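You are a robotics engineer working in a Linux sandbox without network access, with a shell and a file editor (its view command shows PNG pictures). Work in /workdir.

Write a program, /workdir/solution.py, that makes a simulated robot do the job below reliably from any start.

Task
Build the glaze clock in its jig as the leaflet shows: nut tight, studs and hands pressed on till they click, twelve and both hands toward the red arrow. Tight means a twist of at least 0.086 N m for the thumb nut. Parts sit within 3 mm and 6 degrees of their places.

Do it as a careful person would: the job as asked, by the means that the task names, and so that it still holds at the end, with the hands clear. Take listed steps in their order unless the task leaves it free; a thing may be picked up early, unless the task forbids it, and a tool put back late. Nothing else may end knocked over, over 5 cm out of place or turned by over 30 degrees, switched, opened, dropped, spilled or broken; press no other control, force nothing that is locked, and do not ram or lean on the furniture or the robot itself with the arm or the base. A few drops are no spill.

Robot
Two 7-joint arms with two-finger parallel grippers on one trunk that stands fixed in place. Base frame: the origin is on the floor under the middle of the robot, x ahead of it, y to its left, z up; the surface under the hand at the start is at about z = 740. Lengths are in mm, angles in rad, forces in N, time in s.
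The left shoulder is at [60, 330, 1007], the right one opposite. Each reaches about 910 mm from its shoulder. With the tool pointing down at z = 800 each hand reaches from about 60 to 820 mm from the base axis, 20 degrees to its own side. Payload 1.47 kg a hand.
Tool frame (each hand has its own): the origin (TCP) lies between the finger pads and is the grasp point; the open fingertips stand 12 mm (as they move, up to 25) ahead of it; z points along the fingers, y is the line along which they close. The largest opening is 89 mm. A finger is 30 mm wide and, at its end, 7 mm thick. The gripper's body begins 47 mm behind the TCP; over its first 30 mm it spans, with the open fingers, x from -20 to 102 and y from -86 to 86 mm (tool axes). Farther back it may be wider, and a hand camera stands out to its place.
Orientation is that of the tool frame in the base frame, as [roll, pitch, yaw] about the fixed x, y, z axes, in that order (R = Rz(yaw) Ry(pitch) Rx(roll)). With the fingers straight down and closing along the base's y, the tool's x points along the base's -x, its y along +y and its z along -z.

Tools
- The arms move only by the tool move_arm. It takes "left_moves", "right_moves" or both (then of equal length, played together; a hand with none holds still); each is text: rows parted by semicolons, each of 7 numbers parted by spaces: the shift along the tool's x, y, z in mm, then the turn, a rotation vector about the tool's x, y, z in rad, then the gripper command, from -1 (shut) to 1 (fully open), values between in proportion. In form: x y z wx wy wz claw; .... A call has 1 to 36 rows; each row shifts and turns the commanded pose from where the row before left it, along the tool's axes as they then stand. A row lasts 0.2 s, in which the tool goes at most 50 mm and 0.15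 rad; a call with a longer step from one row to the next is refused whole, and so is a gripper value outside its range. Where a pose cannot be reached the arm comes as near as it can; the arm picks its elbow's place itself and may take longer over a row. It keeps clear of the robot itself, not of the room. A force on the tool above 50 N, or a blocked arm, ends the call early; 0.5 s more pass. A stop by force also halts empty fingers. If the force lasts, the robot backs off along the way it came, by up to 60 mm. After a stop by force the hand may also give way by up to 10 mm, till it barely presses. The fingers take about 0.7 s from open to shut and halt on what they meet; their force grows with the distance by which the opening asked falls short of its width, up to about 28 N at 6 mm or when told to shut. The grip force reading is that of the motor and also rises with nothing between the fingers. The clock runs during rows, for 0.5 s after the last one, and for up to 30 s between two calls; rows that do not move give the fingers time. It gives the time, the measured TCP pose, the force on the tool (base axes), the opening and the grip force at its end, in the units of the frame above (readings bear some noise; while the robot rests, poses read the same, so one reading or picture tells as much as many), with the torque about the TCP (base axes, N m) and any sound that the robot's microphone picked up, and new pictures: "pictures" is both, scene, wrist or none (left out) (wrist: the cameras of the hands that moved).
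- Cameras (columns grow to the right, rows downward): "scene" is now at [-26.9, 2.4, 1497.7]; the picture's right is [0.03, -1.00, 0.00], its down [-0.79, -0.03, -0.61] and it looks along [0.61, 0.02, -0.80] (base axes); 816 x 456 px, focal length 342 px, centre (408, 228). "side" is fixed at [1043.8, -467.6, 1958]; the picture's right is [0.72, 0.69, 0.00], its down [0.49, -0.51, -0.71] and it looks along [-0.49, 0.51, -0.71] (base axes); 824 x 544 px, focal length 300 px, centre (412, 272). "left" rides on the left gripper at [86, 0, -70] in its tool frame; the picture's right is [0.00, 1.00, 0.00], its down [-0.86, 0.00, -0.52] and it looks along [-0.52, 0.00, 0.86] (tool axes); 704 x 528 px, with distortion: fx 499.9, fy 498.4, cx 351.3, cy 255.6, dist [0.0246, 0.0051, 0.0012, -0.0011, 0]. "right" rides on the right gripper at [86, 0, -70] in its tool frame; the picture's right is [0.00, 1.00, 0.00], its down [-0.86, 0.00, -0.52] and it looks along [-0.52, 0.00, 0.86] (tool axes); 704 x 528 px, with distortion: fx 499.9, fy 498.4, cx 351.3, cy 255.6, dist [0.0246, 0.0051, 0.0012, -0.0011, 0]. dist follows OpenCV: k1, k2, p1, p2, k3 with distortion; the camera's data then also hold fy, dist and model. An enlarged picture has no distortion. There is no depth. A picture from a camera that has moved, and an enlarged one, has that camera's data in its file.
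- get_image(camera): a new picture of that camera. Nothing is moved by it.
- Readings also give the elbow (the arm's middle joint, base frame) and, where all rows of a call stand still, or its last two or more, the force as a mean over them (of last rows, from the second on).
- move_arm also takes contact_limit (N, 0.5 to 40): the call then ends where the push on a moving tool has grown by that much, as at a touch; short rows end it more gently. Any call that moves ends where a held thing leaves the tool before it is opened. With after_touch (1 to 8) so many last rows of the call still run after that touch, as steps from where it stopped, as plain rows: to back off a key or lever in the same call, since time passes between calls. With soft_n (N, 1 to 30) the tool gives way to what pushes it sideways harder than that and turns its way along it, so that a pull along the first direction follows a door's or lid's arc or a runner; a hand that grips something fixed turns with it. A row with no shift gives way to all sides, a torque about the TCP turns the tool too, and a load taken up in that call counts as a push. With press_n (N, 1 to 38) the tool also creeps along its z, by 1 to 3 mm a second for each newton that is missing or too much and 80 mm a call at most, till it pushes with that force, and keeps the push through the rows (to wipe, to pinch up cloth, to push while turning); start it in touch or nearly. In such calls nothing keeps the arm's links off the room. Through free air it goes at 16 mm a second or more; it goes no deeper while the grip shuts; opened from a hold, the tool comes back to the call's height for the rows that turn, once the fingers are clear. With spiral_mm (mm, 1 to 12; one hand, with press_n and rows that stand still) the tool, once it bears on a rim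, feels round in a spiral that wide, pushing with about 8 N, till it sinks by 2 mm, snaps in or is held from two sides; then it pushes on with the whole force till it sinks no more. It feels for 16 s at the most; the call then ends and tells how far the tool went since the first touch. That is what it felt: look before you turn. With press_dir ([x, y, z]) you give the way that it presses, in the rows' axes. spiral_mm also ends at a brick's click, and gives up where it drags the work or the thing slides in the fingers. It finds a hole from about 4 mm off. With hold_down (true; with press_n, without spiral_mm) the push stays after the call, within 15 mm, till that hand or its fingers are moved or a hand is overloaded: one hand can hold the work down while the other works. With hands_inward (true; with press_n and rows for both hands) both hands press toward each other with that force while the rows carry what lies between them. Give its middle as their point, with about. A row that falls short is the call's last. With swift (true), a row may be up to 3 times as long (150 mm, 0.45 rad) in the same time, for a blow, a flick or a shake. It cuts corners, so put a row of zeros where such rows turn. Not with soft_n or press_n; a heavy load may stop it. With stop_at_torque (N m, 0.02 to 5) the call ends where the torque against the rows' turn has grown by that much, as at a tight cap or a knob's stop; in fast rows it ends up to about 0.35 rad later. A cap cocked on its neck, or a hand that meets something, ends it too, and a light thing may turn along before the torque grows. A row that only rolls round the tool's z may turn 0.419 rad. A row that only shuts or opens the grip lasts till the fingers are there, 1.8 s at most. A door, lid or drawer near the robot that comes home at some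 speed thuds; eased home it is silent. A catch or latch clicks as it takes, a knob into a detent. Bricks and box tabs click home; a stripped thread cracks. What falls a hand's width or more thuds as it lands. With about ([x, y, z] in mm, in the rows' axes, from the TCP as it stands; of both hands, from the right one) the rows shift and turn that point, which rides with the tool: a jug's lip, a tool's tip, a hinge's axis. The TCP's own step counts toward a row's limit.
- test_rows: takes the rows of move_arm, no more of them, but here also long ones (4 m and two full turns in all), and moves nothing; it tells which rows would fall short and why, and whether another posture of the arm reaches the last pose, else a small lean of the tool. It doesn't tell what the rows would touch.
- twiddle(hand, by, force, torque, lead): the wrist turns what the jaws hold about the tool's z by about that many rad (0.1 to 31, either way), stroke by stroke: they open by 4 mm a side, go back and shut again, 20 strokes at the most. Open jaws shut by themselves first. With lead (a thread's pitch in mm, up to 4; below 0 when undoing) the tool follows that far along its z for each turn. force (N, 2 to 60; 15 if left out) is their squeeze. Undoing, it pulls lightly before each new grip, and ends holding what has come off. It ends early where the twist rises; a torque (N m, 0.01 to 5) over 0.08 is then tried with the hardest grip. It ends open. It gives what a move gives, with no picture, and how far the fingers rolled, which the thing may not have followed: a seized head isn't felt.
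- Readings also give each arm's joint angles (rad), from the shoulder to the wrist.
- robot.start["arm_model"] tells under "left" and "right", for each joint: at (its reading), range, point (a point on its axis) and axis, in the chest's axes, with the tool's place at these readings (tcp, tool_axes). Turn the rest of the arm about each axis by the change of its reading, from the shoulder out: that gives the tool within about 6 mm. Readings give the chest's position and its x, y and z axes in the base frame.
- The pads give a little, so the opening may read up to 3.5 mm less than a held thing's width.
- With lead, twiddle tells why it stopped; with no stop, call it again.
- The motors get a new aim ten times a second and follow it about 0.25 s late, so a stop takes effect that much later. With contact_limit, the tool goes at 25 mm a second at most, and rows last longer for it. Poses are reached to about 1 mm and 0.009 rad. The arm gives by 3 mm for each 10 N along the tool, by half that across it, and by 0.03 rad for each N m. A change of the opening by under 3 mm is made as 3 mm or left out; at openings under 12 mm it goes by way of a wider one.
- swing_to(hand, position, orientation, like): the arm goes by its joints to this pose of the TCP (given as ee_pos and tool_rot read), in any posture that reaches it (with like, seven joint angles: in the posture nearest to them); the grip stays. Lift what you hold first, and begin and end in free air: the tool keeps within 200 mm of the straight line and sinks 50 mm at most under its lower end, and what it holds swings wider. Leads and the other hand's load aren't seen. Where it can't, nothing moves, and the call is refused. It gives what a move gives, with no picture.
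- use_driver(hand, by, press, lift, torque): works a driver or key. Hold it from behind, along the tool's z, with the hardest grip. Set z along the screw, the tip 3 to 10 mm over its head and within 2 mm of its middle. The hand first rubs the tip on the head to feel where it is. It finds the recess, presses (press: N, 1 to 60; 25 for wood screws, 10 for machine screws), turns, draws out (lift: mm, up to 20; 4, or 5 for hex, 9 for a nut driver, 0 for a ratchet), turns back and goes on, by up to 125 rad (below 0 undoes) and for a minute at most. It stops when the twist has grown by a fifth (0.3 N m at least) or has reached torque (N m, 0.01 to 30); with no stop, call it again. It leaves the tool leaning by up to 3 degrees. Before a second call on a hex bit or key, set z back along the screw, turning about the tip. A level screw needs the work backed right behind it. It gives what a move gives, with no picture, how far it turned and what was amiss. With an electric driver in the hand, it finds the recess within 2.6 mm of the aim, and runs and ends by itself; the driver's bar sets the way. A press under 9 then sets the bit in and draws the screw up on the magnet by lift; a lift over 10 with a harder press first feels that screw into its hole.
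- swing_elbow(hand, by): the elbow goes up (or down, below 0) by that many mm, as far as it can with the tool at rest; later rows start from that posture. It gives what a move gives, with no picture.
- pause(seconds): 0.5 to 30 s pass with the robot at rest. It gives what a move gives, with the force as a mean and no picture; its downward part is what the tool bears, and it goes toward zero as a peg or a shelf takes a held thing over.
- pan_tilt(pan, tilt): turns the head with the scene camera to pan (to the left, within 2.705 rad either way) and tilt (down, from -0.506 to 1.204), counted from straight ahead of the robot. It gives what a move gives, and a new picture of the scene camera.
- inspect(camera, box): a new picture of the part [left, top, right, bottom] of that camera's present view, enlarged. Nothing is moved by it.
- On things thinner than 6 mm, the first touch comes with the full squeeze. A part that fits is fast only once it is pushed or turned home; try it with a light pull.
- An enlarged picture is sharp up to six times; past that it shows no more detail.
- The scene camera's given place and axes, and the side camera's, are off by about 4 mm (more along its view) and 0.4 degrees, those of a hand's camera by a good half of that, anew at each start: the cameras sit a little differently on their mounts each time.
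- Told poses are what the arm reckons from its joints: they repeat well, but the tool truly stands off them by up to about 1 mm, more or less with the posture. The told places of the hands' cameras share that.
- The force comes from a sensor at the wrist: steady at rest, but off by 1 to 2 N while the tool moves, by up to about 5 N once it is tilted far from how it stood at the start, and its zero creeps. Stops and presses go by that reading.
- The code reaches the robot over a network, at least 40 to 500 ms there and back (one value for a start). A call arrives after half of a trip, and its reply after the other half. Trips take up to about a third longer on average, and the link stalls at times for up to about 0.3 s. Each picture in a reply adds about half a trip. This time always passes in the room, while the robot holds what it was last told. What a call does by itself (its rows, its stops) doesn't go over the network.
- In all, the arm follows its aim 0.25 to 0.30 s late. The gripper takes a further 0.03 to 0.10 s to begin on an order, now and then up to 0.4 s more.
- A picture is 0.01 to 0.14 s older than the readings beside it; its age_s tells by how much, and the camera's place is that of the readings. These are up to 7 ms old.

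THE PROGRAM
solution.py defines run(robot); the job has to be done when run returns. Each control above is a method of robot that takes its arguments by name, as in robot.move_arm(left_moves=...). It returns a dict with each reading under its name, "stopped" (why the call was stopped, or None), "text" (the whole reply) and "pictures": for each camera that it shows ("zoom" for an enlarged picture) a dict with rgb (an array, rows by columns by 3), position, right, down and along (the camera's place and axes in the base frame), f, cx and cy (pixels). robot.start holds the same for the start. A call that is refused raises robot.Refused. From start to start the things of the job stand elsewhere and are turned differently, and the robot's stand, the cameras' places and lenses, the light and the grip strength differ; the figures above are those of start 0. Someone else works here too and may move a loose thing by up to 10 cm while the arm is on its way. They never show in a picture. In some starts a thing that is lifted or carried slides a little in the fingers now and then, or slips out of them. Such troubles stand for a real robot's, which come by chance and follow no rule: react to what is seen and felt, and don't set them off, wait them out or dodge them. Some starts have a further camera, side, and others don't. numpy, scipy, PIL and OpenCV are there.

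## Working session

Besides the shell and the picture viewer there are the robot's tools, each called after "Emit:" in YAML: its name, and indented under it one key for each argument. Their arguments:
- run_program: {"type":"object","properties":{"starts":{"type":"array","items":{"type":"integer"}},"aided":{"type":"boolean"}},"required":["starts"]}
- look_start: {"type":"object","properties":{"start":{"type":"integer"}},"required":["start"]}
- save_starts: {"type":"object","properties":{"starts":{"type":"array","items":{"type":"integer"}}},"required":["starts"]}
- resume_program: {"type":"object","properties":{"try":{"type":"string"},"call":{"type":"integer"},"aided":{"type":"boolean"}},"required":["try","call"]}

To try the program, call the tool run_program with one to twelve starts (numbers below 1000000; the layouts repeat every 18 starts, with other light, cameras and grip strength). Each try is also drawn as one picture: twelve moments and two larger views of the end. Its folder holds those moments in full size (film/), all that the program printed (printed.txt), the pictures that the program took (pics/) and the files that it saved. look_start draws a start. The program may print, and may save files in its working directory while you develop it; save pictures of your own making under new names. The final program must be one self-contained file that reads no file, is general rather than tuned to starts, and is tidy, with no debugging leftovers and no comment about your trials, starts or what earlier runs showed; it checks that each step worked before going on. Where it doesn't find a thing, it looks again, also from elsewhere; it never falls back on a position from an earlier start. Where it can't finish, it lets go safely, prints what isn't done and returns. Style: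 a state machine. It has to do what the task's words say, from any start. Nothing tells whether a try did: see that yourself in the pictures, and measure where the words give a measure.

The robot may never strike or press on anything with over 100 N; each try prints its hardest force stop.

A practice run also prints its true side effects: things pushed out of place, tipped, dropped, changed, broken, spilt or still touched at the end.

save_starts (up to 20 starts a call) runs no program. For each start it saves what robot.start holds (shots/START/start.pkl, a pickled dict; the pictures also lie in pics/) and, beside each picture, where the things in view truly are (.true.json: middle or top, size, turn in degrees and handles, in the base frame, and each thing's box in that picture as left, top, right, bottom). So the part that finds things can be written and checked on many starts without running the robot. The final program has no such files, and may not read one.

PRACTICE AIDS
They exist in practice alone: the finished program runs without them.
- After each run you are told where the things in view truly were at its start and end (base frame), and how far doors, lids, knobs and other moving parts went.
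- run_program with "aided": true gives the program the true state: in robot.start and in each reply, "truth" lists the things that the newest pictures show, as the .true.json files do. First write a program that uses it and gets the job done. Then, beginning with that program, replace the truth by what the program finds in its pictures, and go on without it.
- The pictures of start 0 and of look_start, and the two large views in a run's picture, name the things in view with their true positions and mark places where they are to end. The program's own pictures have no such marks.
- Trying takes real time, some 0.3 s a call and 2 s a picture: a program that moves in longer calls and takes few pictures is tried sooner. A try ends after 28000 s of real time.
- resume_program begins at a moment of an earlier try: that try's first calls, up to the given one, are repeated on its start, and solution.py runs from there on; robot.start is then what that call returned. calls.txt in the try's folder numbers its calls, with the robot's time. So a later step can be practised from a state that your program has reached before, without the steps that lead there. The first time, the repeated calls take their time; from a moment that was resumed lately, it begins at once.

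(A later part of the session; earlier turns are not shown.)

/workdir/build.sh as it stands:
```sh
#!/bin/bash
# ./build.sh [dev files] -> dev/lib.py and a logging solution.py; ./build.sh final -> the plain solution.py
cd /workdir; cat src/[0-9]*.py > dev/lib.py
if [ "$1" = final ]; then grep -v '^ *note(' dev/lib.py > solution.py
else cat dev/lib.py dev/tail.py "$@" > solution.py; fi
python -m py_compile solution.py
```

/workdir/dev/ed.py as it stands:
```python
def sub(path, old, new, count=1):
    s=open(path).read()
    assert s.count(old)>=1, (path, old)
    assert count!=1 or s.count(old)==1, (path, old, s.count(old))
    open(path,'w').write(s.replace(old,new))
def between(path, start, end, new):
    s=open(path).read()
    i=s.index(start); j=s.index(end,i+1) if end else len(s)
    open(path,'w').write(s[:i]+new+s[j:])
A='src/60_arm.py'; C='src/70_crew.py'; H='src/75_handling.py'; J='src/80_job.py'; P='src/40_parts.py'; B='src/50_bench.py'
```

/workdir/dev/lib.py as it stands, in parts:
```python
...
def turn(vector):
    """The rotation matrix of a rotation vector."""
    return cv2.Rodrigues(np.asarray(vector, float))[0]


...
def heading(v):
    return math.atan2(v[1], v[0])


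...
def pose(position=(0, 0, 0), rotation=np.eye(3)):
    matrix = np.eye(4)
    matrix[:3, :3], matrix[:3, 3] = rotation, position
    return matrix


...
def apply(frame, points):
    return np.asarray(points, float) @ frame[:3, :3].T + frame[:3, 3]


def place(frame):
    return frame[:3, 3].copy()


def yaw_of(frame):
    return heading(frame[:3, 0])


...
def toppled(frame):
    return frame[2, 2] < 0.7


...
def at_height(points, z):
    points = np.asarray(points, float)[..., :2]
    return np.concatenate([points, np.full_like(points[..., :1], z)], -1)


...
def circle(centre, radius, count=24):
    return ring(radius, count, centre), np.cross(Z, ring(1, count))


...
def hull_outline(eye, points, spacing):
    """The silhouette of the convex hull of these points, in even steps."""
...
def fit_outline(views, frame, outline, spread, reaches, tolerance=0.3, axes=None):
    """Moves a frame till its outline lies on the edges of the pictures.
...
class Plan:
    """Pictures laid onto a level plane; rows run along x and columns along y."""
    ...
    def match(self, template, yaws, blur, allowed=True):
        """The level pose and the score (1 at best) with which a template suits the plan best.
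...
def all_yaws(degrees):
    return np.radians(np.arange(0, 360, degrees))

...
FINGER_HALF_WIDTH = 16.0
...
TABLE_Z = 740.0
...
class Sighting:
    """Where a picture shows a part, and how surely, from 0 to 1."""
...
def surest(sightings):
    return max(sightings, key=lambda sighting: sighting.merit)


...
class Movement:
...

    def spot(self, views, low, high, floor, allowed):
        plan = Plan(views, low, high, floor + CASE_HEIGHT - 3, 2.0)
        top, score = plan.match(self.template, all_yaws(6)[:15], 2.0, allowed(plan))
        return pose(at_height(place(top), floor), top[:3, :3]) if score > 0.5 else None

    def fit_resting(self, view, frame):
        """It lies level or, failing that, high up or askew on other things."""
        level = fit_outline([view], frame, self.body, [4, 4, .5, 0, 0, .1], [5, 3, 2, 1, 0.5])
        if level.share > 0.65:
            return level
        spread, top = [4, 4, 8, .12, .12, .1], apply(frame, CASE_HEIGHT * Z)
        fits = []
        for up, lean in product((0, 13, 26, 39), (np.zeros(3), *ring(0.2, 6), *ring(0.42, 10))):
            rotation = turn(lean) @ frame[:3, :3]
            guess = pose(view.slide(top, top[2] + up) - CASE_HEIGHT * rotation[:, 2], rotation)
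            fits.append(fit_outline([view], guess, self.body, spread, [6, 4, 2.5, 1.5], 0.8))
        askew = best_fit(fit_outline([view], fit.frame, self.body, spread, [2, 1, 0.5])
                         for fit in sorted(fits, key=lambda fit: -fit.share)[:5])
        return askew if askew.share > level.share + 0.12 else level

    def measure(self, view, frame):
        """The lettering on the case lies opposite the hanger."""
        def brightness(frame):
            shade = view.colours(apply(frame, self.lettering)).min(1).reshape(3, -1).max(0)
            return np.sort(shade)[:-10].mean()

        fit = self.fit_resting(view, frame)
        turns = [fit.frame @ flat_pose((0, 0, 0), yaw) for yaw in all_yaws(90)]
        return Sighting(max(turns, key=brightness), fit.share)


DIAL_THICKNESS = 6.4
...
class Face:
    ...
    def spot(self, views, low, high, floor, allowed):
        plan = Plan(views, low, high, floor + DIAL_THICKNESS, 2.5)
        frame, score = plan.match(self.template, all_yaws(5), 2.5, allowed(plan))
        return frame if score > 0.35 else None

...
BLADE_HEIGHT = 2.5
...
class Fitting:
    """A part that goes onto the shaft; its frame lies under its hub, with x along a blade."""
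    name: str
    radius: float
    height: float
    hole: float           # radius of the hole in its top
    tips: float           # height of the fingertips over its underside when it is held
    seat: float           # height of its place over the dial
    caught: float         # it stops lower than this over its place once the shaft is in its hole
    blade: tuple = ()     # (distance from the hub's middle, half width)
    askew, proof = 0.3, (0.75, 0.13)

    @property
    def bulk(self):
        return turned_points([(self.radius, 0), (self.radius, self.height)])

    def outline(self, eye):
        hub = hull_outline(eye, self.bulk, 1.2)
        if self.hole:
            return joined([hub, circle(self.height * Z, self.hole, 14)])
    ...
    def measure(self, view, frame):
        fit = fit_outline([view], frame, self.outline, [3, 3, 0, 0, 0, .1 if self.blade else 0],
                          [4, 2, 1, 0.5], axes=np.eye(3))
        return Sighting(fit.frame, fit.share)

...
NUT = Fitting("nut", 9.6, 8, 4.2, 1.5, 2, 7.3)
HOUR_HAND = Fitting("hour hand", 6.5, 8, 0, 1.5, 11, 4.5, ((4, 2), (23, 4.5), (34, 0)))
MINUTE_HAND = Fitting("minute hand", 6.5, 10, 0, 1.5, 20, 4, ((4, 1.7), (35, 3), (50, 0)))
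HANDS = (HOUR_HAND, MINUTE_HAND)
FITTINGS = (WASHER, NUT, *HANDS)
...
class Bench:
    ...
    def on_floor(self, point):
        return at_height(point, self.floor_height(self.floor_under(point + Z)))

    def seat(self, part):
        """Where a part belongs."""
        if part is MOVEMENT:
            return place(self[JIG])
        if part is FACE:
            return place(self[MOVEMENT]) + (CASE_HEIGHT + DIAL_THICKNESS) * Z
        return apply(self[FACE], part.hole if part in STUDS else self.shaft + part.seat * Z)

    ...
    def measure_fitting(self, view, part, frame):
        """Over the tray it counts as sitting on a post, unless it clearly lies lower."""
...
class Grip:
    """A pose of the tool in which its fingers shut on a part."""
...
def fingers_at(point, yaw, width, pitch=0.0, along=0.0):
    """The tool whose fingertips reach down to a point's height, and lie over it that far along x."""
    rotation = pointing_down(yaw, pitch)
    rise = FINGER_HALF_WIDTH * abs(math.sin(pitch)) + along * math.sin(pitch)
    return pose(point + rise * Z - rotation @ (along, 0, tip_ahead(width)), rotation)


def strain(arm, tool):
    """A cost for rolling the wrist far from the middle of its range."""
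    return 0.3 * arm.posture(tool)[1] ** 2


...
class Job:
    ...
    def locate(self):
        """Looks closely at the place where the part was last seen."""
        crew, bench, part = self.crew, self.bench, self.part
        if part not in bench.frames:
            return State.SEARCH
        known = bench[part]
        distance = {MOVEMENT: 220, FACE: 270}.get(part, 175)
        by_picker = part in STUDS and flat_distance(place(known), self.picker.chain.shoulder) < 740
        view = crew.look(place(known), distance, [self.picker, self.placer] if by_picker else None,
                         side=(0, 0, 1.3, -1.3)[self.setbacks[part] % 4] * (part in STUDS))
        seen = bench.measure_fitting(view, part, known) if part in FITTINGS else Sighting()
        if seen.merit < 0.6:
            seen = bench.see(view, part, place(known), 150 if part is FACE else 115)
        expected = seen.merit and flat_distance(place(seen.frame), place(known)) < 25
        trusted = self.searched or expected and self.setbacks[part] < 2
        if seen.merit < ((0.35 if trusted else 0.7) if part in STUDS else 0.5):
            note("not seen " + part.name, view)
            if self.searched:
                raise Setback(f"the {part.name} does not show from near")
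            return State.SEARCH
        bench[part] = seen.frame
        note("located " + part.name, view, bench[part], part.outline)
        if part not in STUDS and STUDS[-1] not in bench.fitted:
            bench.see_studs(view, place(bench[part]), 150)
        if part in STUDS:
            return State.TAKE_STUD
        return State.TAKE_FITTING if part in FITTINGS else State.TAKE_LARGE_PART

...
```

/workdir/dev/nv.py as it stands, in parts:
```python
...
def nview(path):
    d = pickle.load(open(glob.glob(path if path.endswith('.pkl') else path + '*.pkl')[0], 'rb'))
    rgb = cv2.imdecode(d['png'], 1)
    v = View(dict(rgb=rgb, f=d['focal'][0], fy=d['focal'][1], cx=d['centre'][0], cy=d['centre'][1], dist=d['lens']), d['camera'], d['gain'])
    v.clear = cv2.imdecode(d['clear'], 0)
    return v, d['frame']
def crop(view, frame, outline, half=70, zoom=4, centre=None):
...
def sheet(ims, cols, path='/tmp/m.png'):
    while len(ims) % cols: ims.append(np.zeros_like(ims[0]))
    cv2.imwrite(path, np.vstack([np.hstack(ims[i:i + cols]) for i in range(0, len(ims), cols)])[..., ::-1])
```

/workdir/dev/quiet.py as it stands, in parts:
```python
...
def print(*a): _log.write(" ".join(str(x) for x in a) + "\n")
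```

```bash
cd /workdir && cat src/60_arm.py; grep -n "def toppled" -A6 src/*.py
```

```text
# --------------------------------------------------------------------------
# One arm
# --------------------------------------------------------------------------

ROWS_IN_A_CALL = 36
FAST, CAREFUL, FEELING = 46.0, 20.0, 3.0          # mm in a row
SHUT = 0.0
WRIST_LENGTH = 200.0
LEFT_PARKING = np.array([300.0, 530.0, 960.0])    # the right hand's place lies opposite


class Setback(Exception):
    """A step did not work out; it may work when it is tried again."""


class OutOfReach(Setback):
    """No arm can take up a pose."""


@dataclass
class Load:
    """What a hand holds."""
    part: object
    held: np.ndarray      # its frame in the tool frame
    source: np.ndarray    # its frame where it was taken
    width: float

    def __post_init__(self):
        self.first_axis = self.held[:3, 2]

    @property
    def askew(self):
        return angle_between(self.held[:3, 2], self.first_axis) > self.part.askew

    @property
    def step(self):
        """The face hangs to one side of the fingers, and every jolt tips it further."""
        return CAREFUL / 2 if self.part is FACE else CAREFUL

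    @property
    def margin(self):
        """The room that it needs on its way, as it may sag or slide."""
        return {MOVEMENT: 30, FACE: 45, HOUR_HAND: 30, MINUTE_HAND: 45}.get(self.part, 0)

    def points(self):
        points = [solid.hull()[::2] for solid in self.part.solids(self.held)]
        if self.part is FACE:
            points.append(apply(self.held, at_height(grid(56, 56, 8), -DIAL_THICKNESS)))
        return np.concatenate(points)

    def fit(self, view, tool):
        """Finds it in the fingers, where it may have slid or swung, and a hand have spun, too."""
        def guess(slid, swung=0.0, along=0.0):
            pads = pose((tip_ahead(self.width) - 6) * Z)
            return tool @ pads @ pose((along, 0, slid), turn(swung * Y)) @ inverse(pads) @ self.held

        def fit_from(frame, play):
            return fit_outline([view], frame, self.part.outline, play, [4, 2, 1, 0.5, 0.5],
                               axes=tool[:3, :3])

        steady = fit_from(guess(0), self.part.play)
        if self.part is FACE:
            slips = product(range(0, 17, 4), np.linspace(-0.6, 0.6, 19), range(-12, 13, 4))
            fits = [FACE.fit_anyhow(view, [guess(*slip) for slip in slips])]
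        else:
            slips = product(range(0, 29 if self.part is MOVEMENT else 9, 4),
                            np.linspace(-0.4, 0.4, 9), (-4, 0, 4))
            play = np.maximum(self.part.play, (5, 0, 5, 0, .2, 0))
            fits = [fit_from(guess(*slip), play) for slip in slips]
        if self.part in HANDS and max(fit.share for fit in fits) < 0.8:
            hub = pose(self.part.height / 2 * Z)
            turns = [pose((0, 0, up), turn(droop * Y) @ turn(spin * Z)) for up, droop, spin in
                     product((-4, 0, 4), np.arange(0.3, 1.8, 0.2), np.linspace(-1.5, 1.5, 21))]
            fits += [fit_from(tool @ self.held @ hub @ turned @ inverse(hub), (3, .3, 3, .1, .1, .1))
                     for turned in turns]
        share, gain = self.part.proof
        better = [fit for fit in fits if fit.share > share and fit.seen > 0.6 * steady.seen
                  and fit.closeness > steady.closeness + gain]
        return max(better, key=lambda fit: fit.closeness, default=steady)


class Chain:
    """The arm's joints, to know what it reaches with its elbow up."""

    def __init__(self, start, side):
        model, chest = start["arm_model"][side], np.array(start["chest axes"]).T
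        self.angles, self.limits = np.array(model["at"]), np.array(model["range"])
        self.points = np.array(model["point"]) @ chest.T + start["chest position"]
        self.axes = unit(np.array(model["axis"]) @ chest.T)
        self.tool = pose(chest @ model["tcp"] + start["chest position"],
                         Rotation.from_matrix(chest @ np.array(model["tool_axes"]).T).as_matrix())
        self.shoulder = self.points[0]

    def forward(self, angles):
        frame, points, axes = np.eye(4), [], []
        for point, axis, change in zip(self.points, self.axes, angles - self.angles):
            points.append(apply(frame, point))
            axes.append(frame[:3, :3] @ axis)
            rotation = turn(axis * change)
            frame = frame @ pose(point - rotation @ point, rotation)
        return frame @ self.tool, np.array(points), np.array(axes)

    def solve(self, target):
        """The joint angles for a pose of the tool, or None."""
        wrist = apply(target, -WRIST_LENGTH * Z) - self.shoulder
        angles = np.array([np.sign(self.axes[0, 2]) * heading(wrist), 0.4, 0, 1.7, 0, 1.3, 0])
        tool, _, axes = self.forward(angles)
        left = tool[:3, :3].T @ target[:3, :3]
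        angles[6] = (math.atan2(left[1, 0] - left[0, 1], left[0, 0] + left[1, 1])
                     * np.sign(axes[6] @ tool[:3, 2]))
        free = [0, 1, 3, 4, 5, 6]
        for _ in range(40):
            tool, points, axes = self.forward(angles)
            error = np.r_[(place(target) - place(tool)) / 300,
                          turn_vector(target[:3, :3] @ tool[:3, :3].T)]
            if np.abs(error).max() < 3e-4:
                angles[6] = wrap(angles[6])
                within = (angles > self.limits[:, 0] + 0.12) & (angles < self.limits[:, 1] - 0.12)
                return angles if within.all() else None
            rates = np.r_[np.cross(axes, place(tool) - points).T / 300, axes.T][:, free]
            step = rates.T @ np.linalg.solve(rates @ rates.T + 3e-4 * np.eye(6), error)
            angles[free] += step * min(1, 0.5 / np.abs(step).max())
        return None


class Arm:
    """Moves one hand, and keeps track of the pose and the opening last asked of it."""

    def __init__(self, robot, readings, side):
        self.robot, self.readings, self.side = robot, readings, side
        self.sign = 1 if side == "left" else -1
        self.chain = Chain(robot.start, side)
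        self.parking, self.other_parking = (LEFT_PARKING * (1, sign, 1)
                                            for sign in (self.sign, -self.sign))
        self.aim, self.opening = self.tool, self.width
        self.told_mount = inverse(self.tool) @ told_camera(robot.start["pictures"][side])
        self.mount, self.mount_share, self.gain = self.told_mount, 0.0, None
        self.load = None
        self.clicked = False          # whether a part has been heard to go home
        self.pops = []                # where the hand was when one was heard to come loose

    @property
    def tool(self):
        return pose(self.readings[self.side + "_ee_pos"],
                    Rotation.from_euler("xyz", self.readings[self.side + "_tool_rot"]).as_matrix())

    @property
    def width(self):
        return float(self.readings[self.side + "_width"])

    @property
    def empty(self):
        """Whether the fingers have shut on nothing."""
        return self.width < 1.5

    @property
    def wound(self):
        """How far the last joint has rolled the hand, counted like a yaw."""
        sense = -np.sign(self.chain.axes[6] @ self.chain.tool[:3, 2])
        return sense * self.readings[self.side + "_joint angles"][6]

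    @property
    def flipped(self):
        """Whether the wrist has gone over to its other side, where it reaches less far."""
        return abs(self.readings[self.side + "_joint angles"][4]) > 1.9

    @property
    def twisted(self):
        """Whether the upper arm or the forearm has wound far round itself."""
        return abs(self.readings[self.side + "_joint angles"][2]) > 0.6 or self.flipped

    @property
    def elbow_aside(self):
        """How far the elbow has wandered from straight over the line to the wrist."""
        wrist = apply(self.tool, -WRIST_LENGTH * Z)
        elbow = self.readings[self.side + "_elbow"] - self.chain.shoulder
        return abs(elbow @ toward(self.facing(wrist) + math.pi / 2))

    def call(self, control, **arguments):
        try:
            reply = getattr(self.robot, control)(**arguments)
        except self.robot.Refused as refusal:
            raise Setback(f"{control} was refused: {refusal}") from refusal
        heard = " ".join(line for line in reply["text"].splitlines() if line.startswith("heard"))
        self.clicked |= "snap" in heard or "click" in heard
        if "pop" in heard:
            self.pops.append(place(self.tool))
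        self.readings.update(reply)
        if "leant on" in reply["text"]:
            reply["stopped"] = "stopped, as it leant on something"
        return reply

    def nears(self, target):
        """A quick first test of reach; hand and wrist have to keep away from the other hand."""
        return (np.linalg.norm(apply(target, -WRIST_LENGTH * Z) - self.chain.shoulder) < 800 and
                all(flat_distance(apply(target, -back * Z), self.other_parking) > 240
                    for back in (0, 1.5 * WRIST_LENGTH)))

    def reaches(self, target, spare=8.0):
        outward = toward(heading(place(target) - self.chain.shoulder))
        return self.nears(target) and self.chain.solve(shifted(target, spare * outward)) is not None

    def facing(self, point):
        """The yaw of the tool there that leaves the wrist in the middle of its range."""
        return heading(point - self.chain.shoulder)

    def posture(self, frame):
        """A tool's lean from straight down, and its roll away from the middle of the range."""
        lean = turn_onto(-Z, frame[:3, 2])
        return turn_vector(lean), wrap(heading(lean.T @ frame[:3, 0]) - self.facing(place(frame)))

    def between(self, first, last, step):
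        """Poses on the straight way from first to last, one a row; the wrist never winds over."""
        (lean, roll), (end_lean, end_roll) = self.posture(first), self.posture(last)
        if not self.flipped:
            roll = self.wound + wrap(roll - self.wound)
        if np.linalg.norm(turn_vector(first[:3, :3].T @ last[:3, :3])) < 0.5:
            end_roll = roll + wrap(end_roll - roll)
        swing = wrap(self.facing(place(last)) - self.facing(place(first)))
        turning = np.linalg.norm(end_lean - lean) + abs(end_roll - roll + swing)
        count = math.ceil(max(np.linalg.norm(place(last) - place(first)) / step,
                              turning / (0.14 * min(1.0, step / CAREFUL)), 1e-3))
        yaw = self.facing(place(first)) + roll
        return [pose(place(first) + part * (place(last) - place(first)),
                     turn(lean + part * (end_lean - lean))
                     @ pointing_down(yaw + part * (end_roll - roll + swing)))
                for part in np.arange(1, count + 1) / count]

    def play(self, poses, **options):
        """Runs one row for each pose; gives the reply."""
        for first in range(0, len(poses), ROWS_IN_A_CALL):
            rows = []
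            for target in poses[first:first + ROWS_IN_A_CALL]:
                step, self.aim = inverse(self.aim) @ target, target
                numbers = (*place(step), *turn_vector(step[:3, :3]), self.opening / 44.5 - 1)
                rows.append(" ".join(f"{number:.5f}" for number in numbers))
            reply = self.call("move_arm", **{self.side + "_moves": "; ".join(rows)}, **options)
            if reply["stopped"] or "press_n" in options:
                self.aim = self.tool
                break
        return reply

    def move(self, *targets, step=FAST, opening=None):
        """Goes through free air by these poses."""
        if opening is not None:
            self.opening = opening
        poses = [self.aim]
        for target in targets:
            poses += self.between(poses[-1], target, step)
        reply = self.play(poses[1:])
        for _ in range(3):
            if reply["stopped"]:
                raise Setback(f"the {self.side} arm was {reply['stopped']}")
            miss = inverse(self.aim) @ self.tool
            turned = turn_vector(miss[:3, :3])
            if np.linalg.norm(place(miss)) < 1.6 and np.linalg.norm(turned) < 0.015:
                self.aim = self.aim @ pose(0.4 * place(miss), turn(0.4 * turned))
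                return
            reply = self.play([self.aim])
            self.aim = self.tool
            if not reply["stopped"]:
                reply = self.play(self.between(self.aim, targets[-1], min(step, CAREFUL)))
        self.aim = self.tool
        raise Setback(f"the {self.side} arm fell short of its goal")

    def swing(self, target):
        """Goes by the joints, into the posture with the elbow up."""
        angles = self.chain.solve(target)
        orientation = Rotation.from_matrix(target[:3, :3]).as_euler("xyz")
        self.call("swing_to", hand=self.side, position=place(target).tolist(),
                  orientation=orientation.tolist(), like=angles.tolist())
        self.aim = target

    def raise_elbow(self):
        self.call("swing_elbow", hand=self.side, by=400)

    def feel_to(self, target, force=5.0):
        """Goes slowly to a pose, or till it touches; tells how far from the pose it ended."""
        self.play(self.between(self.aim, target, FEELING), contact_limit=force)
        return float(np.linalg.norm(place(self.tool) - place(target)))

    def grip(self, opening):
        self.opening = opening
        self.play([self.aim])
        return self.width

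    def holds(self, width):
        return not self.empty and width - 4.5 < self.width < width + 3

    def back_off(self, way):
        """Leaves the work, and finds out where a press has left its aim."""
        self.play(self.between(self.aim, shifted(self.aim, way), self.load.step if self.load else FAST))
        if np.linalg.norm(place(self.aim) - place(self.tool)) > 1.2:
            self.aim = self.tool

    def press(self, force):
        """Pushes straight down; the aim leans inward, as the arm gives way outward."""
        way = unit(-Z - 0.2 * toward(self.facing(place(self.aim))))
        self.play([self.aim] * 3, press_n=force, press_dir=(self.aim[:3, :3].T @ way).tolist())

    def press_till_click(self, forces):
        """Presses harder and harder till it clicks, and then eases off."""
        for force in forces:
            if not self.clicked:
                self.press(force)
        self.press(3)

    def rub(self, point):
        """Slides the tool over that point while it bears down lightly."""
        way = at_height(point - place(self.aim), 0)
        self.play([shifted(self.aim, way * (row + 1) / 3) for row in range(3)], press_n=5,
                  press_dir=(self.aim[:3, :3].T @ -Z).tolist())

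    def calibrate(self, picture):
        """Learns the camera's true place and its white balance, if the picture shows them."""
        mount, share = find_mount(picture)
        if share > max(self.mount_share, 0.4):
            self.mount, self.mount_share = mount, share
        gain = table_gain(picture)
        if gain is not None:
            self.gain = gain

    def view(self, calibrating=False):
        """A new picture of the hand's camera."""
        picture = self.call("get_image", camera=self.side)["pictures"][self.side]
        if calibrating:
            self.calibrate(picture)
        tool = told_camera(picture) @ inverse(self.told_mount)
        view = View(picture, tool @ self.mount, 1 / 255 if self.gain is None else self.gain)
        for side in (-1, 1):
            view.hide(apply(tool, finger_corners(self.width, side)))
        return view

src/10_geometry.py:82:def toppled(frame):
src/10_geometry.py-83-    return frame[2, 2] < 0.7
src/10_geometry.py-84-
src/10_geometry.py-85-
src/10_geometry.py-86-def flat_distance(a, b):
src/10_geometry.py-87-    return math.hypot(a[0] - b[0], a[1] - b[1])
src/10_geometry.py-88-
--
src/75_handling.py:77:def toppled_grips(arms, hand, frame, floor):
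src/75_handling.py-78-    """A fallen hand by its hub, at the edge that the tool can be tipped over, and clear of the blade."""
src/75_handling.py-79-    width = 2 * hand.radius
src/75_handling.py-80-    if frame[2, 2] < -0.7:
src/75_handling.py-81-        stances = [(place(frame), yaw_of(frame) + flip, -0.35, 6) for flip in (0, math.pi)]
src/75_handling.py-82-    else:
src/75_handling.py-83-        stances = [(apply(frame, (BLADE_HEIGHT + 1.5) * Z), heading(frame[:3, 2]), 0, -FINGER_HALF_WIDTH)]
```

```bash
cd /workdir && cat src/20_views.py | sed -n 95,231p; ls runs | tail -12; ls dev
```

```text
        burnt = np.clip((raw.min(-1, keepdims=True) - 212) / 30, 0, 1)
        colours = raw * self.gain
        return (1 - burnt) * colours + burnt * raw * np.max(self.gain)

    def colours(self, points):
        return self.balanced(self.project(points))


def line(start, end, count):
    """An outline is a pair of arrays: its points, and its direction at each."""
    start, end = np.array(start, float), np.array(end, float)
    return np.linspace(start, end, count), np.tile(unit(end - start), (count, 1))


def circle(centre, radius, count=24):
    return ring(radius, count, centre), np.cross(Z, ring(1, count))


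def joined(outlines):
    return tuple(np.concatenate(part) for part in zip(*outlines))


def chosen(outline, keep):
    return outline[0][keep], outline[1][keep]


def hull_outline(eye, points, spacing):
    """The silhouette of the convex hull of these points, in even steps."""
    sight = unit(points.mean(0) - eye)
    across = unit(np.cross(sight, Z if abs(sight[2]) < 0.9 else X))
    local = (points - eye) @ np.c_[across, np.cross(sight, across), sight]
    flat = local[:, :2] / local[:, 2:] * local[:, 2].mean()
    order = cv2.convexHull(np.float32(flat), returnPoints=False)[:, 0]
    order = np.append(order, order[0])
    run = np.r_[0, np.cumsum(np.linalg.norm(np.diff(flat[order], axis=0), axis=1))]
    stops = np.arange(spacing / 2, run[-1], spacing)

    def at(distances):
        return np.stack([np.interp(distances, run, points[order, i]) for i in range(3)], 1)

    return at(stops), unit(at(stops + 0.2) - at(stops - 0.2))


def behind(points, eye, radius, low, high):
    """Which points an upright cylinder about the origin hides from the eye."""
    steps = np.linspace(0.3, 2 * radius + high - low, 24)[:, None]
    probes = points[:, None] + unit(eye - points)[:, None] * steps
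    return np.any((np.hypot(probes[..., 0], probes[..., 1]) < radius)
                  & (probes[..., 2] > low) & (probes[..., 2] < high), 1)


def outline_pixels(view, frame, outline):
    """Where an outline falls in the picture, and the unit normals to it there."""
    points, directions = outline
    pixels = view.project(apply(frame, points))
    along = unit(view.project(apply(frame, points + 0.05 * directions)) - pixels)
    return pixels, np.c_[along[:, 1], -along[:, 0]]


def find_edges(view, pixels, normals, reach):
    """Offsets along the normals to the nearest strong change of colour, and its strength."""
    step = 0.5
    offsets = np.arange(-reach - 1.5, reach + 1.6, step)
    profile = view.sample(pixels[:, None] + offsets[None, :, None] * normals[:, None])
    change = np.linalg.norm(profile[:, 4:] - profile[:, :-4], axis=2)
    offsets = offsets[2:-2]
    peak = (change[:, 1:-1] >= change[:, :-2]) & (change[:, 1:-1] > change[:, 2:])
    merit = np.sqrt(change[:, 1:-1]) * peak * np.exp(-0.5 * (offsets[1:-1] / reach) ** 2)
    best, rows = merit.argmax(1) + 1, np.arange(len(pixels))
    before, top, after = change[rows, best - 1], change[rows, best], change[rows, best + 1]
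    fine = 0.5 * (before - after) / np.minimum(before - 2 * top + after, -1e-6)
    return offsets[best] + step * np.clip(fine, -1, 1), top * (merit.max(1) > 0)


@dataclass
class Fit:
    frame: np.ndarray
    share: float          # the part of the outline in view that lies on edges
    seen: int             # the number of outline points in view
    closeness: float = 0.0        # like share, but each point counts less the further off it lies


def best_fit(fits):
    return max(fits, key=lambda fit: fit.share, default=Fit(None, 0.0, 0))


def nudged(frame, change, axes):
    return pose(place(frame) + axes @ change[:3], turn(axes @ change[3:]) @ frame[:3, :3])


def edge_equations(view, frame, outline, reach, free, axes):
    """For each outline point in view: mm to its edge, their rates of change, trust, pixel size."""
    outline = outline(apply(inverse(frame), place(view.camera)))
    pixels, normals = outline_pixels(view, frame, outline)
    keep = view.shows(pixels)
    if keep.sum() < 3:
        return np.zeros(0), np.zeros((0, len(free))), np.zeros(0), np.zeros(0)
    points, pixels, normals = outline[0][keep], pixels[keep], normals[keep]
    scale = view.scale(apply(frame, points.mean(0)))
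    offsets, strength = find_edges(view, pixels, normals, max(reach * scale, 1.5))
    slopes = [np.sum(normals * (view.project(apply(nudged(frame, step, axes), points)) - pixels), 1)
              for step in 1e-4 * np.eye(6)[free]]
    return (offsets / scale, np.stack(slopes, 1) / (1e-4 * scale),
            np.clip((strength - 3) / 10, 0, 1), np.full(len(points), 1 / scale))


def fit_outline(views, frame, outline, spread, reaches, tolerance=0.3, axes=None):
    """Moves a frame till its outline lies on the edges of the pictures.

    outline(eye) gives the outline in the frame's own axes, spread the doubt about its three
    shifts and three turns along these or other axes (0 fixes one), and reaches how far to
    search in each round.
    """
    axes = frame[:3, :3] if axes is None else axes
    spread = np.array(spread, float)
    free = np.flatnonzero(spread > 0)
    prior = 1 / spread[free] ** 2
    total = np.zeros(6)
    fit = Fit(frame, 0.0, 0)
    for reach in reaches:
        offsets, slopes, trust, pixel = joined(
            [edge_equations(view, fit.frame, outline, reach, free, axes) for view in views])
        if len(offsets) < 8:
            return Fit(frame, 0.0, len(offsets))
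        noise = np.maximum(0.25 * reach, 0.5 * pixel)
        change = np.zeros(len(free))
        for width in (4.0, 2.5, 1.5, 1.0, 1.0):
            miss = (offsets - slopes @ change) / (width * noise)
            weight = trust / (1 + miss ** 2) ** 2 / noise ** 2 * min(1.0, 40 / len(offsets))
            change = np.linalg.solve(slopes.T @ (slopes * weight[:, None]) + np.diag(prior),
                                     slopes.T @ (weight * offsets) - prior * total[free])
        total[free] += change
        miss = np.abs(offsets - slopes @ change) / np.maximum(tolerance, pixel) + (trust <= 0.3)
        fit = Fit(nudged(frame, total, axes), float(np.mean(miss < 1)), len(offsets),
                  float(np.mean(np.maximum(1 - miss, 0))))
    return fit

022_start84
022_start85
022_start86
023_start85
024_start85
025_start85
027_start85
028_start85
029_start78
029_start80
029_start81
029_start85
base.py
cal.py
cal2.py
colstat.py
ds.py
ed.py
ex1.py
ex2.py
ex3.py
ex4.py
fing.py
inj_a.py
inj_b.py
inject.py
kin.py
lib.py
mont.py
names.py
nv.py
quiet.py
solution_012.py
solution_016.py
solution_022.py
sum.py
t_dbg.py
t_prof.py
t_stud.py
t_surv.py
tail.py
x_hands.py
x_nudge.py
x_nut.py
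x_swing.py
x_torque.py
x_washer.py
```

```bash
cd /workdir && cat > /tmp/e1.py <<'EOF'
import sys; sys.path.insert(0,'dev')
from ed import *
between(P, '''    def spot(self, views, low, high, floor, allowed):
        """It is likeliest to stand upright''', '''    def measure(self, view, frame):
        fit = fit_outline([view], frame, self.outline, [3, 3, 0''', '''    def spot(self, views, low, high, floor, allowed):
        """It is likeliest to stand upright, but a hand may have fallen on its side or its back."""
        plan = Plan(views, low, high, floor + self.height / 2, 1.5)
        found, score = plan.match(self.template, all_yaws(6 if self.blade else 360), 1.2,
                                  allowed(plan))
        if score < 0.45:
            return None

        def resting(roll):
            rotation = found[:3, :3] @ turn(0.09 * abs(math.sin(roll)) * Y) @ turn(roll * X)
            origin = place(found) - self.height / 2 * rotation[:, 2]
            frame = pose(at_height(origin, floor - (self.bulk @ rotation[2]).min()), rotation)
            return self.measure(views[0], frame)

        if not self.blade:
            return resting(0).frame
        on_foot, on_back = resting(0), resting(math.pi)
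        on_side = surest([resting(math.pi / 2), resting(-math.pi / 2)])
        if on_side.merit > max(on_foot.merit + 0.08, on_back.merit):
            return on_side.frame
        return (on_back if self.shows_mouth(views[0], on_back.frame) else on_foot).frame

    def shows_mouth(self, view, frame):
        """Only from below does a hand show the widened mouth of its hole."""
        hub = fit_outline([view], frame, lambda eye: hull_outline(eye, self.bulk, 1.2),
                          [2, 2, 0, 0, 0, 0], [2, 1, 0.5])
        mouth = fit_outline([view], hub.frame, lambda eye: circle(0 * Z, self.mouth, 16),
                            [.2, .2, 0, 0, 0, 0], [0.4])
        return mouth.share > 0.45

''')
sub(P, '''    blade: tuple = ()     # (distance from the hub's middle, half width)
''', '''    blade: tuple = ()     # (distance from the hub's middle, half width)
    mouth: float = 0.0    # radius of the hole in a hand's underside
''')
sub(P, '''((4, 2), (23, 4.5), (34, 0)))''', '''((4, 2), (23, 4.5), (34, 0)), 4.1)''')
sub(P, '''((4, 1.7), (35, 3), (50, 0)))''', '''((4, 1.7), (35, 3), (50, 0)), 3.15)''')
sub(J, '''        seen = bench.measure_fitting(view, part, known) if part in FITTINGS else Sighting()
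''', '''        on_post = part in FITTINGS and known[2, 3] > bench.on_floor(place(known))[2] + 1 and not toppled(known)
        seen = bench.measure_fitting(view, part, known) if on_post else Sighting()
''')
sub(H, '''        stances = [(place(frame), yaw_of(frame) + flip, -0.35, 6) for flip in (0, math.pi)]
    else:
        stances = [(apply(frame, (BLADE_HEIGHT + 1.5) * Z), heading(frame[:3, 2]), 0, -FINGER_HALF_WIDTH)]
    for arm, (point, yaw, pitch, along) in product(arms, stances):
        tool = fingers_at(at_height(point, floor + 1.5), yaw, width, pitch, along)
        yield Grip(strain(arm, tool), arm, tool, width)
''', '''        point, yaw, pitch, along = place(frame), yaw_of(frame), -0.5, 6
    else:
        point, yaw = apply(frame, (BLADE_HEIGHT + 1.5) * Z), heading(frame[:3, 2])
        pitch, along = 0, -FINGER_HALF_WIDTH
    tool = fingers_at(at_height(point, floor + 1.5), yaw, width, pitch, along)
    return [Grip(strain(arm, tool), arm, tool, width) for arm in arms]
''')
EOF
python /tmp/e1.py && grep -n "def all_yaws" -A4 src/*.py; cat dev/nv.py; ls runs/029_start85 | head -60
```

```text
src/25_colours.py:167:def all_yaws(degrees):
src/25_colours.py-168-    return np.radians(np.arange(0, 360, degrees))
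src/25_colours.py-169-
"""Loads the views saved by note()."""
import sys, glob, pickle; sys.path.insert(0, '/workdir/dev')
import lib; from lib import *
lib.note = lambda *a, **k: None
def nview(path):
    d = pickle.load(open(glob.glob(path if path.endswith('.pkl') else path + '*.pkl')[0], 'rb'))
    rgb = cv2.imdecode(d['png'], 1)
    v = View(dict(rgb=rgb, f=d['focal'][0], fy=d['focal'][1], cx=d['centre'][0], cy=d['centre'][1], dist=d['lens']), d['camera'], d['gain'])
    v.clear = cv2.imdecode(d['clear'], 0)
    return v, d['frame']
def crop(view, frame, outline, half=70, zoom=4, centre=None):
    c = view.project(place(frame) if centre is None else centre); x0, y0 = (c - half).astype(int)
    M = np.float32([[zoom, 0, -x0 * zoom + (zoom - 1) / 2], [0, zoom, -y0 * zoom + (zoom - 1) / 2]])
    im = cv2.warpAffine(view.rgb, M, (2 * half * zoom, 2 * half * zoom), flags=cv2.INTER_CUBIC)
    if outline is not None:
        pts = outline(apply(inverse(frame), place(view.camera)))[0]
        px = view.project(apply(frame, pts))
        for p, ok in zip((px - (x0, y0)) * zoom, view.shows(px)):
            cv2.circle(im, (int(p[0]), int(p[1])), 1, (255, 0, 255) if ok else (0, 255, 255), -1)
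    return im
def sheet(ims, cols, path='/tmp/m.png'):
    while len(ims) % cols: ims.append(np.zeros_like(ims[0]))
    cv2.imwrite(path, np.vstack([np.hstack(ims[i:i + cols]) for i in range(0, len(ims), cols)])[..., ::-1])
calls.txt
film
film.png
log.txt
n001_board.jpg
n001_board.pkl
n002_board.jpg
n002_board.pkl
n003_board.jpg
n003_board.pkl
n004_located_hour_hand.jpg
n004_located_hour_hand.pkl
n005_held_hour_hand.jpg
n005_held_hour_hand.pkl
n006_held_hour_hand.jpg
n006_held_hour_hand.pkl
n007_located_hour_hand.jpg
n007_located_hour_hand.pkl
n008_take_hour_hand.jpg
n008_take_hour_hand.pkl
n009_held_hour_hand.jpg
n009_held_hour_hand.pkl
n010_located_hour_hand.jpg
n010_located_hour_hand.pkl
n011_take_hour_hand.jpg
n011_take_hour_hand.pkl
n012_held_hour_hand.jpg
n012_held_hour_hand.pkl
n013_located_hour_hand.jpg
n013_located_hour_hand.pkl
n014_take_hour_hand.jpg
n014_take_hour_hand.pkl
n015_held_hour_hand.jpg
n015_held_hour_hand.pkl
n016_located_hour_hand.jpg
n016_located_hour_hand.pkl
n017_take_hour_hand.jpg
n017_take_hour_hand.pkl
n018_held_hour_hand.jpg
n018_held_hour_hand.pkl
n019_held_hour_hand.jpg
n019_held_hour_hand.pkl
n020_located_hour_hand.jpg
n020_located_hour_hand.pkl
n021_take_hour_hand.jpg
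n021_take_hour_hand.pkl
n022_located_hour_hand.jpg
n022_located_hour_hand.pkl
n023_take_hour_hand.jpg
n023_take_hour_hand.pkl
n024_held_hour_hand.jpg
n024_held_hour_hand.pkl
n025_held_hour_hand.jpg
n025_held_hour_hand.pkl
n026_located_hour_hand.jpg
n026_located_hour_hand.pkl
n027_take_hour_hand.jpg
n027_take_hour_hand.pkl
n028_held_hour_hand.jpg
n028_held_hour_hand.pkl
```

```bash
cd /workdir && cat > /tmp/e2.py <<'EOF'
import sys; sys.path.insert(0,'dev')
from ed import *
sub(J, '''        on_post = part in FITTINGS and known[2, 3] > bench.on_floor(place(known))[2] + 1 and not toppled(known)
        seen = bench.measure_fitting(view, part, known) if on_post else Sighting()
''', '''        seen = Sighting()
        if part in FITTINGS and not (part in HANDS and bench.lies_on_floor(part)):
            seen = bench.measure_fitting(view, part, known)
''')
sub(B, '''    def seat(self, part):
''', '''    def lies_on_floor(self, part):
        frame = self[part]
        return toppled(frame) or frame[2, 3] < self.on_floor(place(frame))[2] + 1

    def seat(self, part):
''')
EOF
python /tmp/e2.py && ./build.sh dev/x_hands.py && cat > /tmp/t1.py <<'EOF'
import sys,glob; sys.path.insert(0,'/workdir/dev')
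from nv import *
ims=[]
for f in sorted(glob.glob('/workdir/runs/029_*/n*located*hand.pkl')):
    v,fr=nview(f)
    if fr[2,3]>752: continue
    part=HOUR_HAND if 'hour' in f else MINUTE_HAND
    c=place(fr)
    new=part.spot([v],c[:2]-60,c[:2]+60,TABLE_Z,lambda plan: True)
    print(f[18:], 'old',np.round(fr[2,2],2),'new',None if new is None else np.round(new[2,2],2))
    if new is not None:
        im=crop(v,new,None,40,2); cv2.putText(im,f'{new[2,2]:.1f}',(2,14),0,0.5,(255,0,0),1); ims.append(im)
sheet(ims,9)
EOF
python /tmp/t1.py | wc -l
```

```text
44
```

View /tmp/m.png

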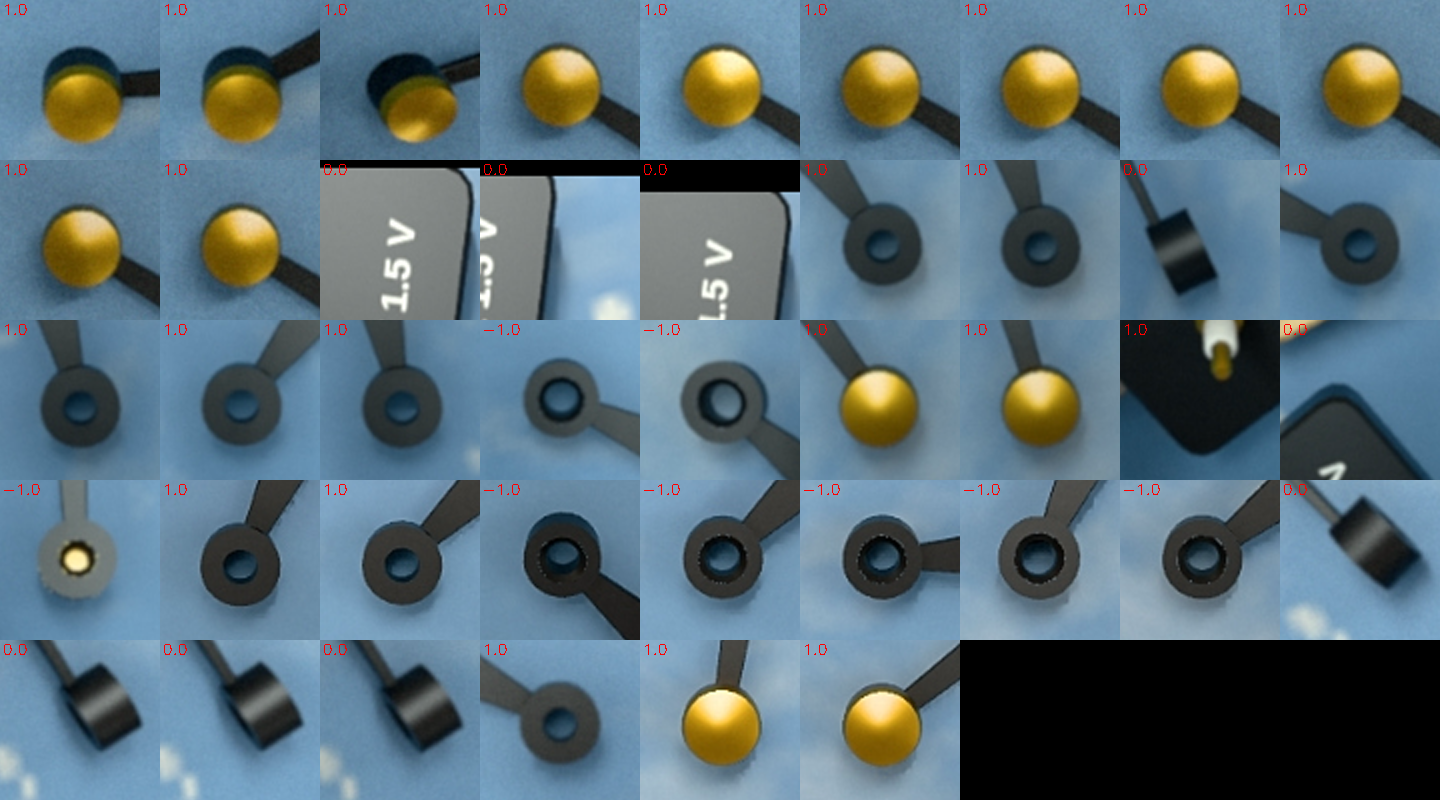

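Emit:
run_program:
  starts: [85,81,82,83]

```text
start 85: the program ran to its end; ended at 334 s after 201 calls; force stops 0; side effects: none; picture: runs/030_start85/film.png
truly, at the start (base frame, mm): clock movement middle [416.0, 33.0, 765.0], turned -95.0 degrees; clock face middle [509.0, 330.0, 750.0], turned -6.0 degrees; brass washer middle [475.0, -76.0, 759.0], turned -90.0 degrees; thumb nut middle [475.0, -122.0, 762.0], turned -90.0 degrees; hour stud middle [685.0, -134.0, 748.0], turned 156.0 degrees; hour stud middle [415.0, -58.0, 748.0], turned -157.0 degrees; hour stud middle [496.0, -305.0, 748.0], turned 55.0 degrees; hour stud middle [407.0, 85.0, 748.0], turned 121.0 degrees; hour stud middle [529.0, -351.0, 748.0], turned -167.0 degrees; hour stud middle [617.0, -321.0, 748.0], turned -23.0 degrees; hour stud middle [476.0, 3.0, 748.0], turned -116.0 degrees; hour stud middle [578.0, -356.0, 748.0], turned 95.0 degrees; hour stud middle [684.0, 104.0, 750.0], turned 125.0 degrees; hour stud middle [402.0, -69.0, 748.0], turned -164.0 degrees; hour stud middle [387.0, -41.0, 750.0], turned -9.0 degrees; hour stud middle [686.0, 2.0, 748.0], turned 79.0 degrees
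truly, at the end (base frame, mm): clock movement middle [416.0, 33.0, 765.0], turned -95.0 degrees; clock face middle [509.0, 330.0, 750.0], turned -6.0 degrees; brass washer middle [475.0, -76.0, 759.0], turned -90.0 degrees; thumb nut middle [475.0, -122.0, 762.0], turned -90.0 degrees; hour stud middle [685.0, -134.0, 748.0], turned 156.0 degrees; hour stud middle [415.0, -58.0, 748.0], turned -157.0 degrees; hour stud middle [496.0, -305.0, 748.0], turned 55.0 degrees; hour stud middle [407.0, 85.0, 748.0], turned 121.0 degrees; hour stud middle [529.0, -351.0, 748.0], turned -167.0 degrees; hour stud middle [617.0, -321.0, 748.0], turned -23.0 degrees; hour stud middle [476.0, 3.0, 748.0], turned -116.0 degrees; hour stud middle [578.0, -356.0, 748.0], turned 95.0 degrees; hour stud middle [402.0, -69.0, 748.0], turned -164.0 degrees; hour stud middle [387.0, -41.0, 750.0], turned -9.0 degrees; hour hand middle [694.0, 281.0, 744.0], turned 37.0 degrees; minute hand middle [497.0, -214.0, 764.0], turned -90.0 degrees
Not fitted: movement, face, washer, nut, red stud, orange stud, yellow stud, green stud, teal stud, blue stud, purple stud, pink stud, white stud, tan stud, brown stud, black stud, hour hand, minute hand; no hand can get at the hour hand.

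start 81: the program ran to its end; ended at 584 s after 322 calls; force stops 0; side effects: none; picture: runs/030_start81/film.png
truly, at the start (base frame, mm): clock movement middle [410.0, 145.0, 765.0], turned 11.0 degrees; clock face middle [512.0, 356.0, 750.0], turned 131.0 degrees; brass washer middle [469.0, -135.0, 759.0], turned -93.0 degrees; thumb nut middle [467.0, -181.0, 762.0], turned -93.0 degrees; hour stud middle [394.0, -3.0, 748.0], turned 177.0 degrees; hour stud middle [696.0, 155.0, 748.0], turned 110.0 degrees; hour stud middle [384.0, -232.0, 748.0], turned 78.0 degrees; hour stud middle [375.0, -134.0, 748.0], turned -49.0 degrees; hour stud middle [591.0, -45.0, 748.0], turned 168.0 degrees; hour stud middle [484.0, -328.0, 748.0], turned -16.0 degrees; hour stud middle [393.0, -54.0, 748.0], turned -60.0 degrees; hour stud middle [397.0, -359.0, 748.0], turned -101.0 degrees; hour stud middle [597.0, -383.0, 748.0], turned 26.0 degrees; hour stud middle [713.0, -197.0, 748.0], turned -56.0 degrees; hour stud middle [665.0, -48.0, 748.0], turned -123.0 degrees; hour stud middle [466.0, -39.0, 748.0], turned 15.0 degrees
truly, at the end (base frame, mm): clock movement middle [410.0, 145.0, 765.0], turned 11.0 degrees; clock face middle [512.0, 356.0, 750.0], turned 131.0 degrees; brass washer middle [469.0, -135.0, 759.0], turned -93.0 degrees; thumb nut middle [467.0, -181.0, 762.0], turned -93.0 degrees; hour stud middle [394.0, -3.0, 748.0], turned 177.0 degrees; hour stud middle [696.0, 155.0, 748.0], turned 110.0 degrees; hour stud middle [384.0, -232.0, 748.0], turned 78.0 degrees; hour stud middle [375.0, -134.0, 748.0], turned -49.0 degrees; hour stud middle [591.0, -45.0, 748.0], turned 168.0 degrees; hour stud middle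 [484.0, -328.0, 748.0], turned -16.0 degrees; hour stud middle [393.0, -54.0, 748.0], turned -60.0 degrees; hour stud middle [397.0, -359.0, 748.0], turned -101.0 degrees; hour stud middle [597.0, -383.0, 748.0], turned 26.0 degrees; hour stud middle [713.0, -197.0, 748.0], turned -56.0 degrees; hour stud middle [665.0, -48.0, 748.0], turned -123.0 degrees; hour stud middle [466.0, -39.0, 748.0], turned 15.0 degrees
Not fitted: movement, face, washer, nut, red stud, orange stud, yellow stud, green stud, teal stud, blue stud, purple stud, pink stud, white stud, tan stud, brown stud, black stud, hour hand, minute hand; dropped on purpose.

start 82: the program ran to its end; ended at 788 s after 462 calls; force stops 0; side effects: none; picture: runs/030_start82/film.png
truly, at the start (base frame, mm): clock movement middle [397.0, 52.0, 765.0], turned 63.0 degrees; clock face middle [538.0, 371.0, 750.0], turned 33.0 degrees; brass washer middle [420.0, -118.0, 759.0], turned -87.0 degrees; thumb nut middle [422.0, -164.0, 762.0], turned -87.0 degrees; hour stud middle [651.0, 137.0, 750.0], turned -119.0 degrees; hour stud middle [687.0, 35.0, 748.0], turned -20.0 degrees; hour stud middle [718.0, -153.0, 748.0], turned 86.0 degrees; hour stud middle [696.0, -28.0, 748.0], turned -36.0 degrees; hour stud middle [430.0, 165.0, 748.0], turned 147.0 degrees; hour stud middle [700.0, 22.0, 748.0], turned 153.0 degrees; hour stud middle [705.0, -119.0, 748.0], turned 16.0 degrees; hour stud middle [533.0, -76.0, 748.0], turned -4.0 degrees; hour stud middle [512.0, 152.0, 748.0], turned -31.0 degrees; hour stud middle [507.0, -346.0, 748.0], turned -61.0 degrees; hour stud middle [570.0, -341.0, 748.0], turned -155.0 degrees; hour stud middle [476.0, -315.0, 748.0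], turned -95.0 degrees
truly, at the end (base frame, mm): clock movement middle [397.0, 52.0, 765.0], turned 63.0 degrees; clock face middle [538.0, 371.0, 750.0], turned 33.0 degrees; brass washer middle [421.0, -119.0, 759.0], turned -86.0 degrees; thumb nut middle [424.0, -165.0, 762.0], turned -86.0 degrees; hour stud middle [651.0, 137.0, 750.0], turned -119.0 degrees; hour stud middle [687.0, 35.0, 748.0], turned -20.0 degrees; hour stud middle [718.0, -153.0, 748.0], turned 86.0 degrees; hour stud middle [696.0, -28.0, 748.0], turned -36.0 degrees; hour stud middle [430.0, 165.0, 748.0], turned 147.0 degrees; hour stud middle [700.0, 22.0, 748.0], turned 153.0 degrees; hour stud middle [705.0, -119.0, 748.0], turned 16.0 degrees; hour stud middle [533.0, -76.0, 748.0], turned -4.0 degrees; hour stud middle [512.0, 152.0, 748.0], turned -31.0 degrees; hour stud middle [507.0, -346.0, 748.0], turned -61.0 degrees; hour stud middle [570.0, -341.0, 748.0], turned -155.0 degrees; hour stud middle [476.0, -315.0, 748.0], turned -95.0 degrees
Not fitted: movement, face, washer, nut, red stud, orange stud, yellow stud, green stud, teal stud, blue stud, purple stud, pink stud, white stud, tan stud, brown stud, black stud, hour hand, minute hand; the minute hand does not show from near.

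start 83: the program ran to its end; ended at 526 s after 254 calls; force stops 0; side effects: none; picture: runs/030_start83/film.png
truly, at the start (base frame, mm): clock movement middle [339.0, 83.0, 765.0], turned 180.0 degrees; clock face middle [467.0, 293.0, 750.0], turned 97.0 degrees; brass washer middle [425.0, -126.0, 759.0], turned -90.0 degrees; thumb nut middle [425.0, -172.0, 762.0], turned -90.0 degrees; hour stud middle [493.0, -34.0, 750.0], turned -116.0 degrees; hour stud middle [532.0, -396.0, 748.0], turned -94.0 degrees; hour stud middle [373.0, -72.0, 748.0], turned 19.0 degrees; hour stud middle [323.0, -175.0, 748.0], turned -64.0 degrees; hour stud middle [384.0, -31.0, 748.0], turned -26.0 degrees; hour stud middle [563.0, -71.0, 748.0], turned -31.0 degrees; hour stud middle [634.0, -363.0, 748.0], turned -28.0 degrees; hour stud middle [435.0, -36.0, 750.0], turned 68.0 degrees; hour stud middle [480.0, -376.0, 748.0], turned 166.0 degrees; hour stud middle [393.0, 89.0, 748.0], turned 171.0 degrees; hour stud middle [497.0, -332.0, 748.0], turned 150.0 degrees; hour stud middle [399.0, -310.0, 748.0], turned -167.0 degrees
truly, at the end (base frame, mm): clock movement middle [340.0, 82.0, 765.0], turned 180.0 degrees; clock face middle [467.0, 293.0, 750.0], turned 97.0 degrees; brass washer middle [425.0, -127.0, 759.0], turned -90.0 degrees; thumb nut middle [425.0, -173.0, 762.0], turned -90.0 degrees; hour stud middle [532.0, -396.0, 748.0], turned -94.0 degrees; hour stud middle [323.0, -175.0, 748.0], turned -64.0 degrees; hour stud middle [563.0, -71.0, 748.0], turned -31.0 degrees; hour stud middle [634.0, -363.0, 748.0], turned -28.0 degrees; hour stud middle [480.0, -376.0, 748.0], turned 166.0 degrees; hour stud middle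 [497.0, -332.0, 748.0], turned 150.0 degrees; hour stud middle [399.0, -310.0, 748.0], turned -167.0 degrees; hour hand middle [621.0, 496.0, 744.0], turned 143.0 degrees; minute hand middle [447.0, -265.0, 764.0], turned -90.0 degrees; fittings board middle [445.0, -196.0, 751.0], turned -90.0 degrees
Not fitted: movement, face, washer, nut, red stud, orange stud, yellow stud, green stud, teal stud, blue stud, purple stud, pink stud, white stud, tan stud, brown stud, black stud, hour hand, minute hand; the left arm was stopped, as it leant on something.
```

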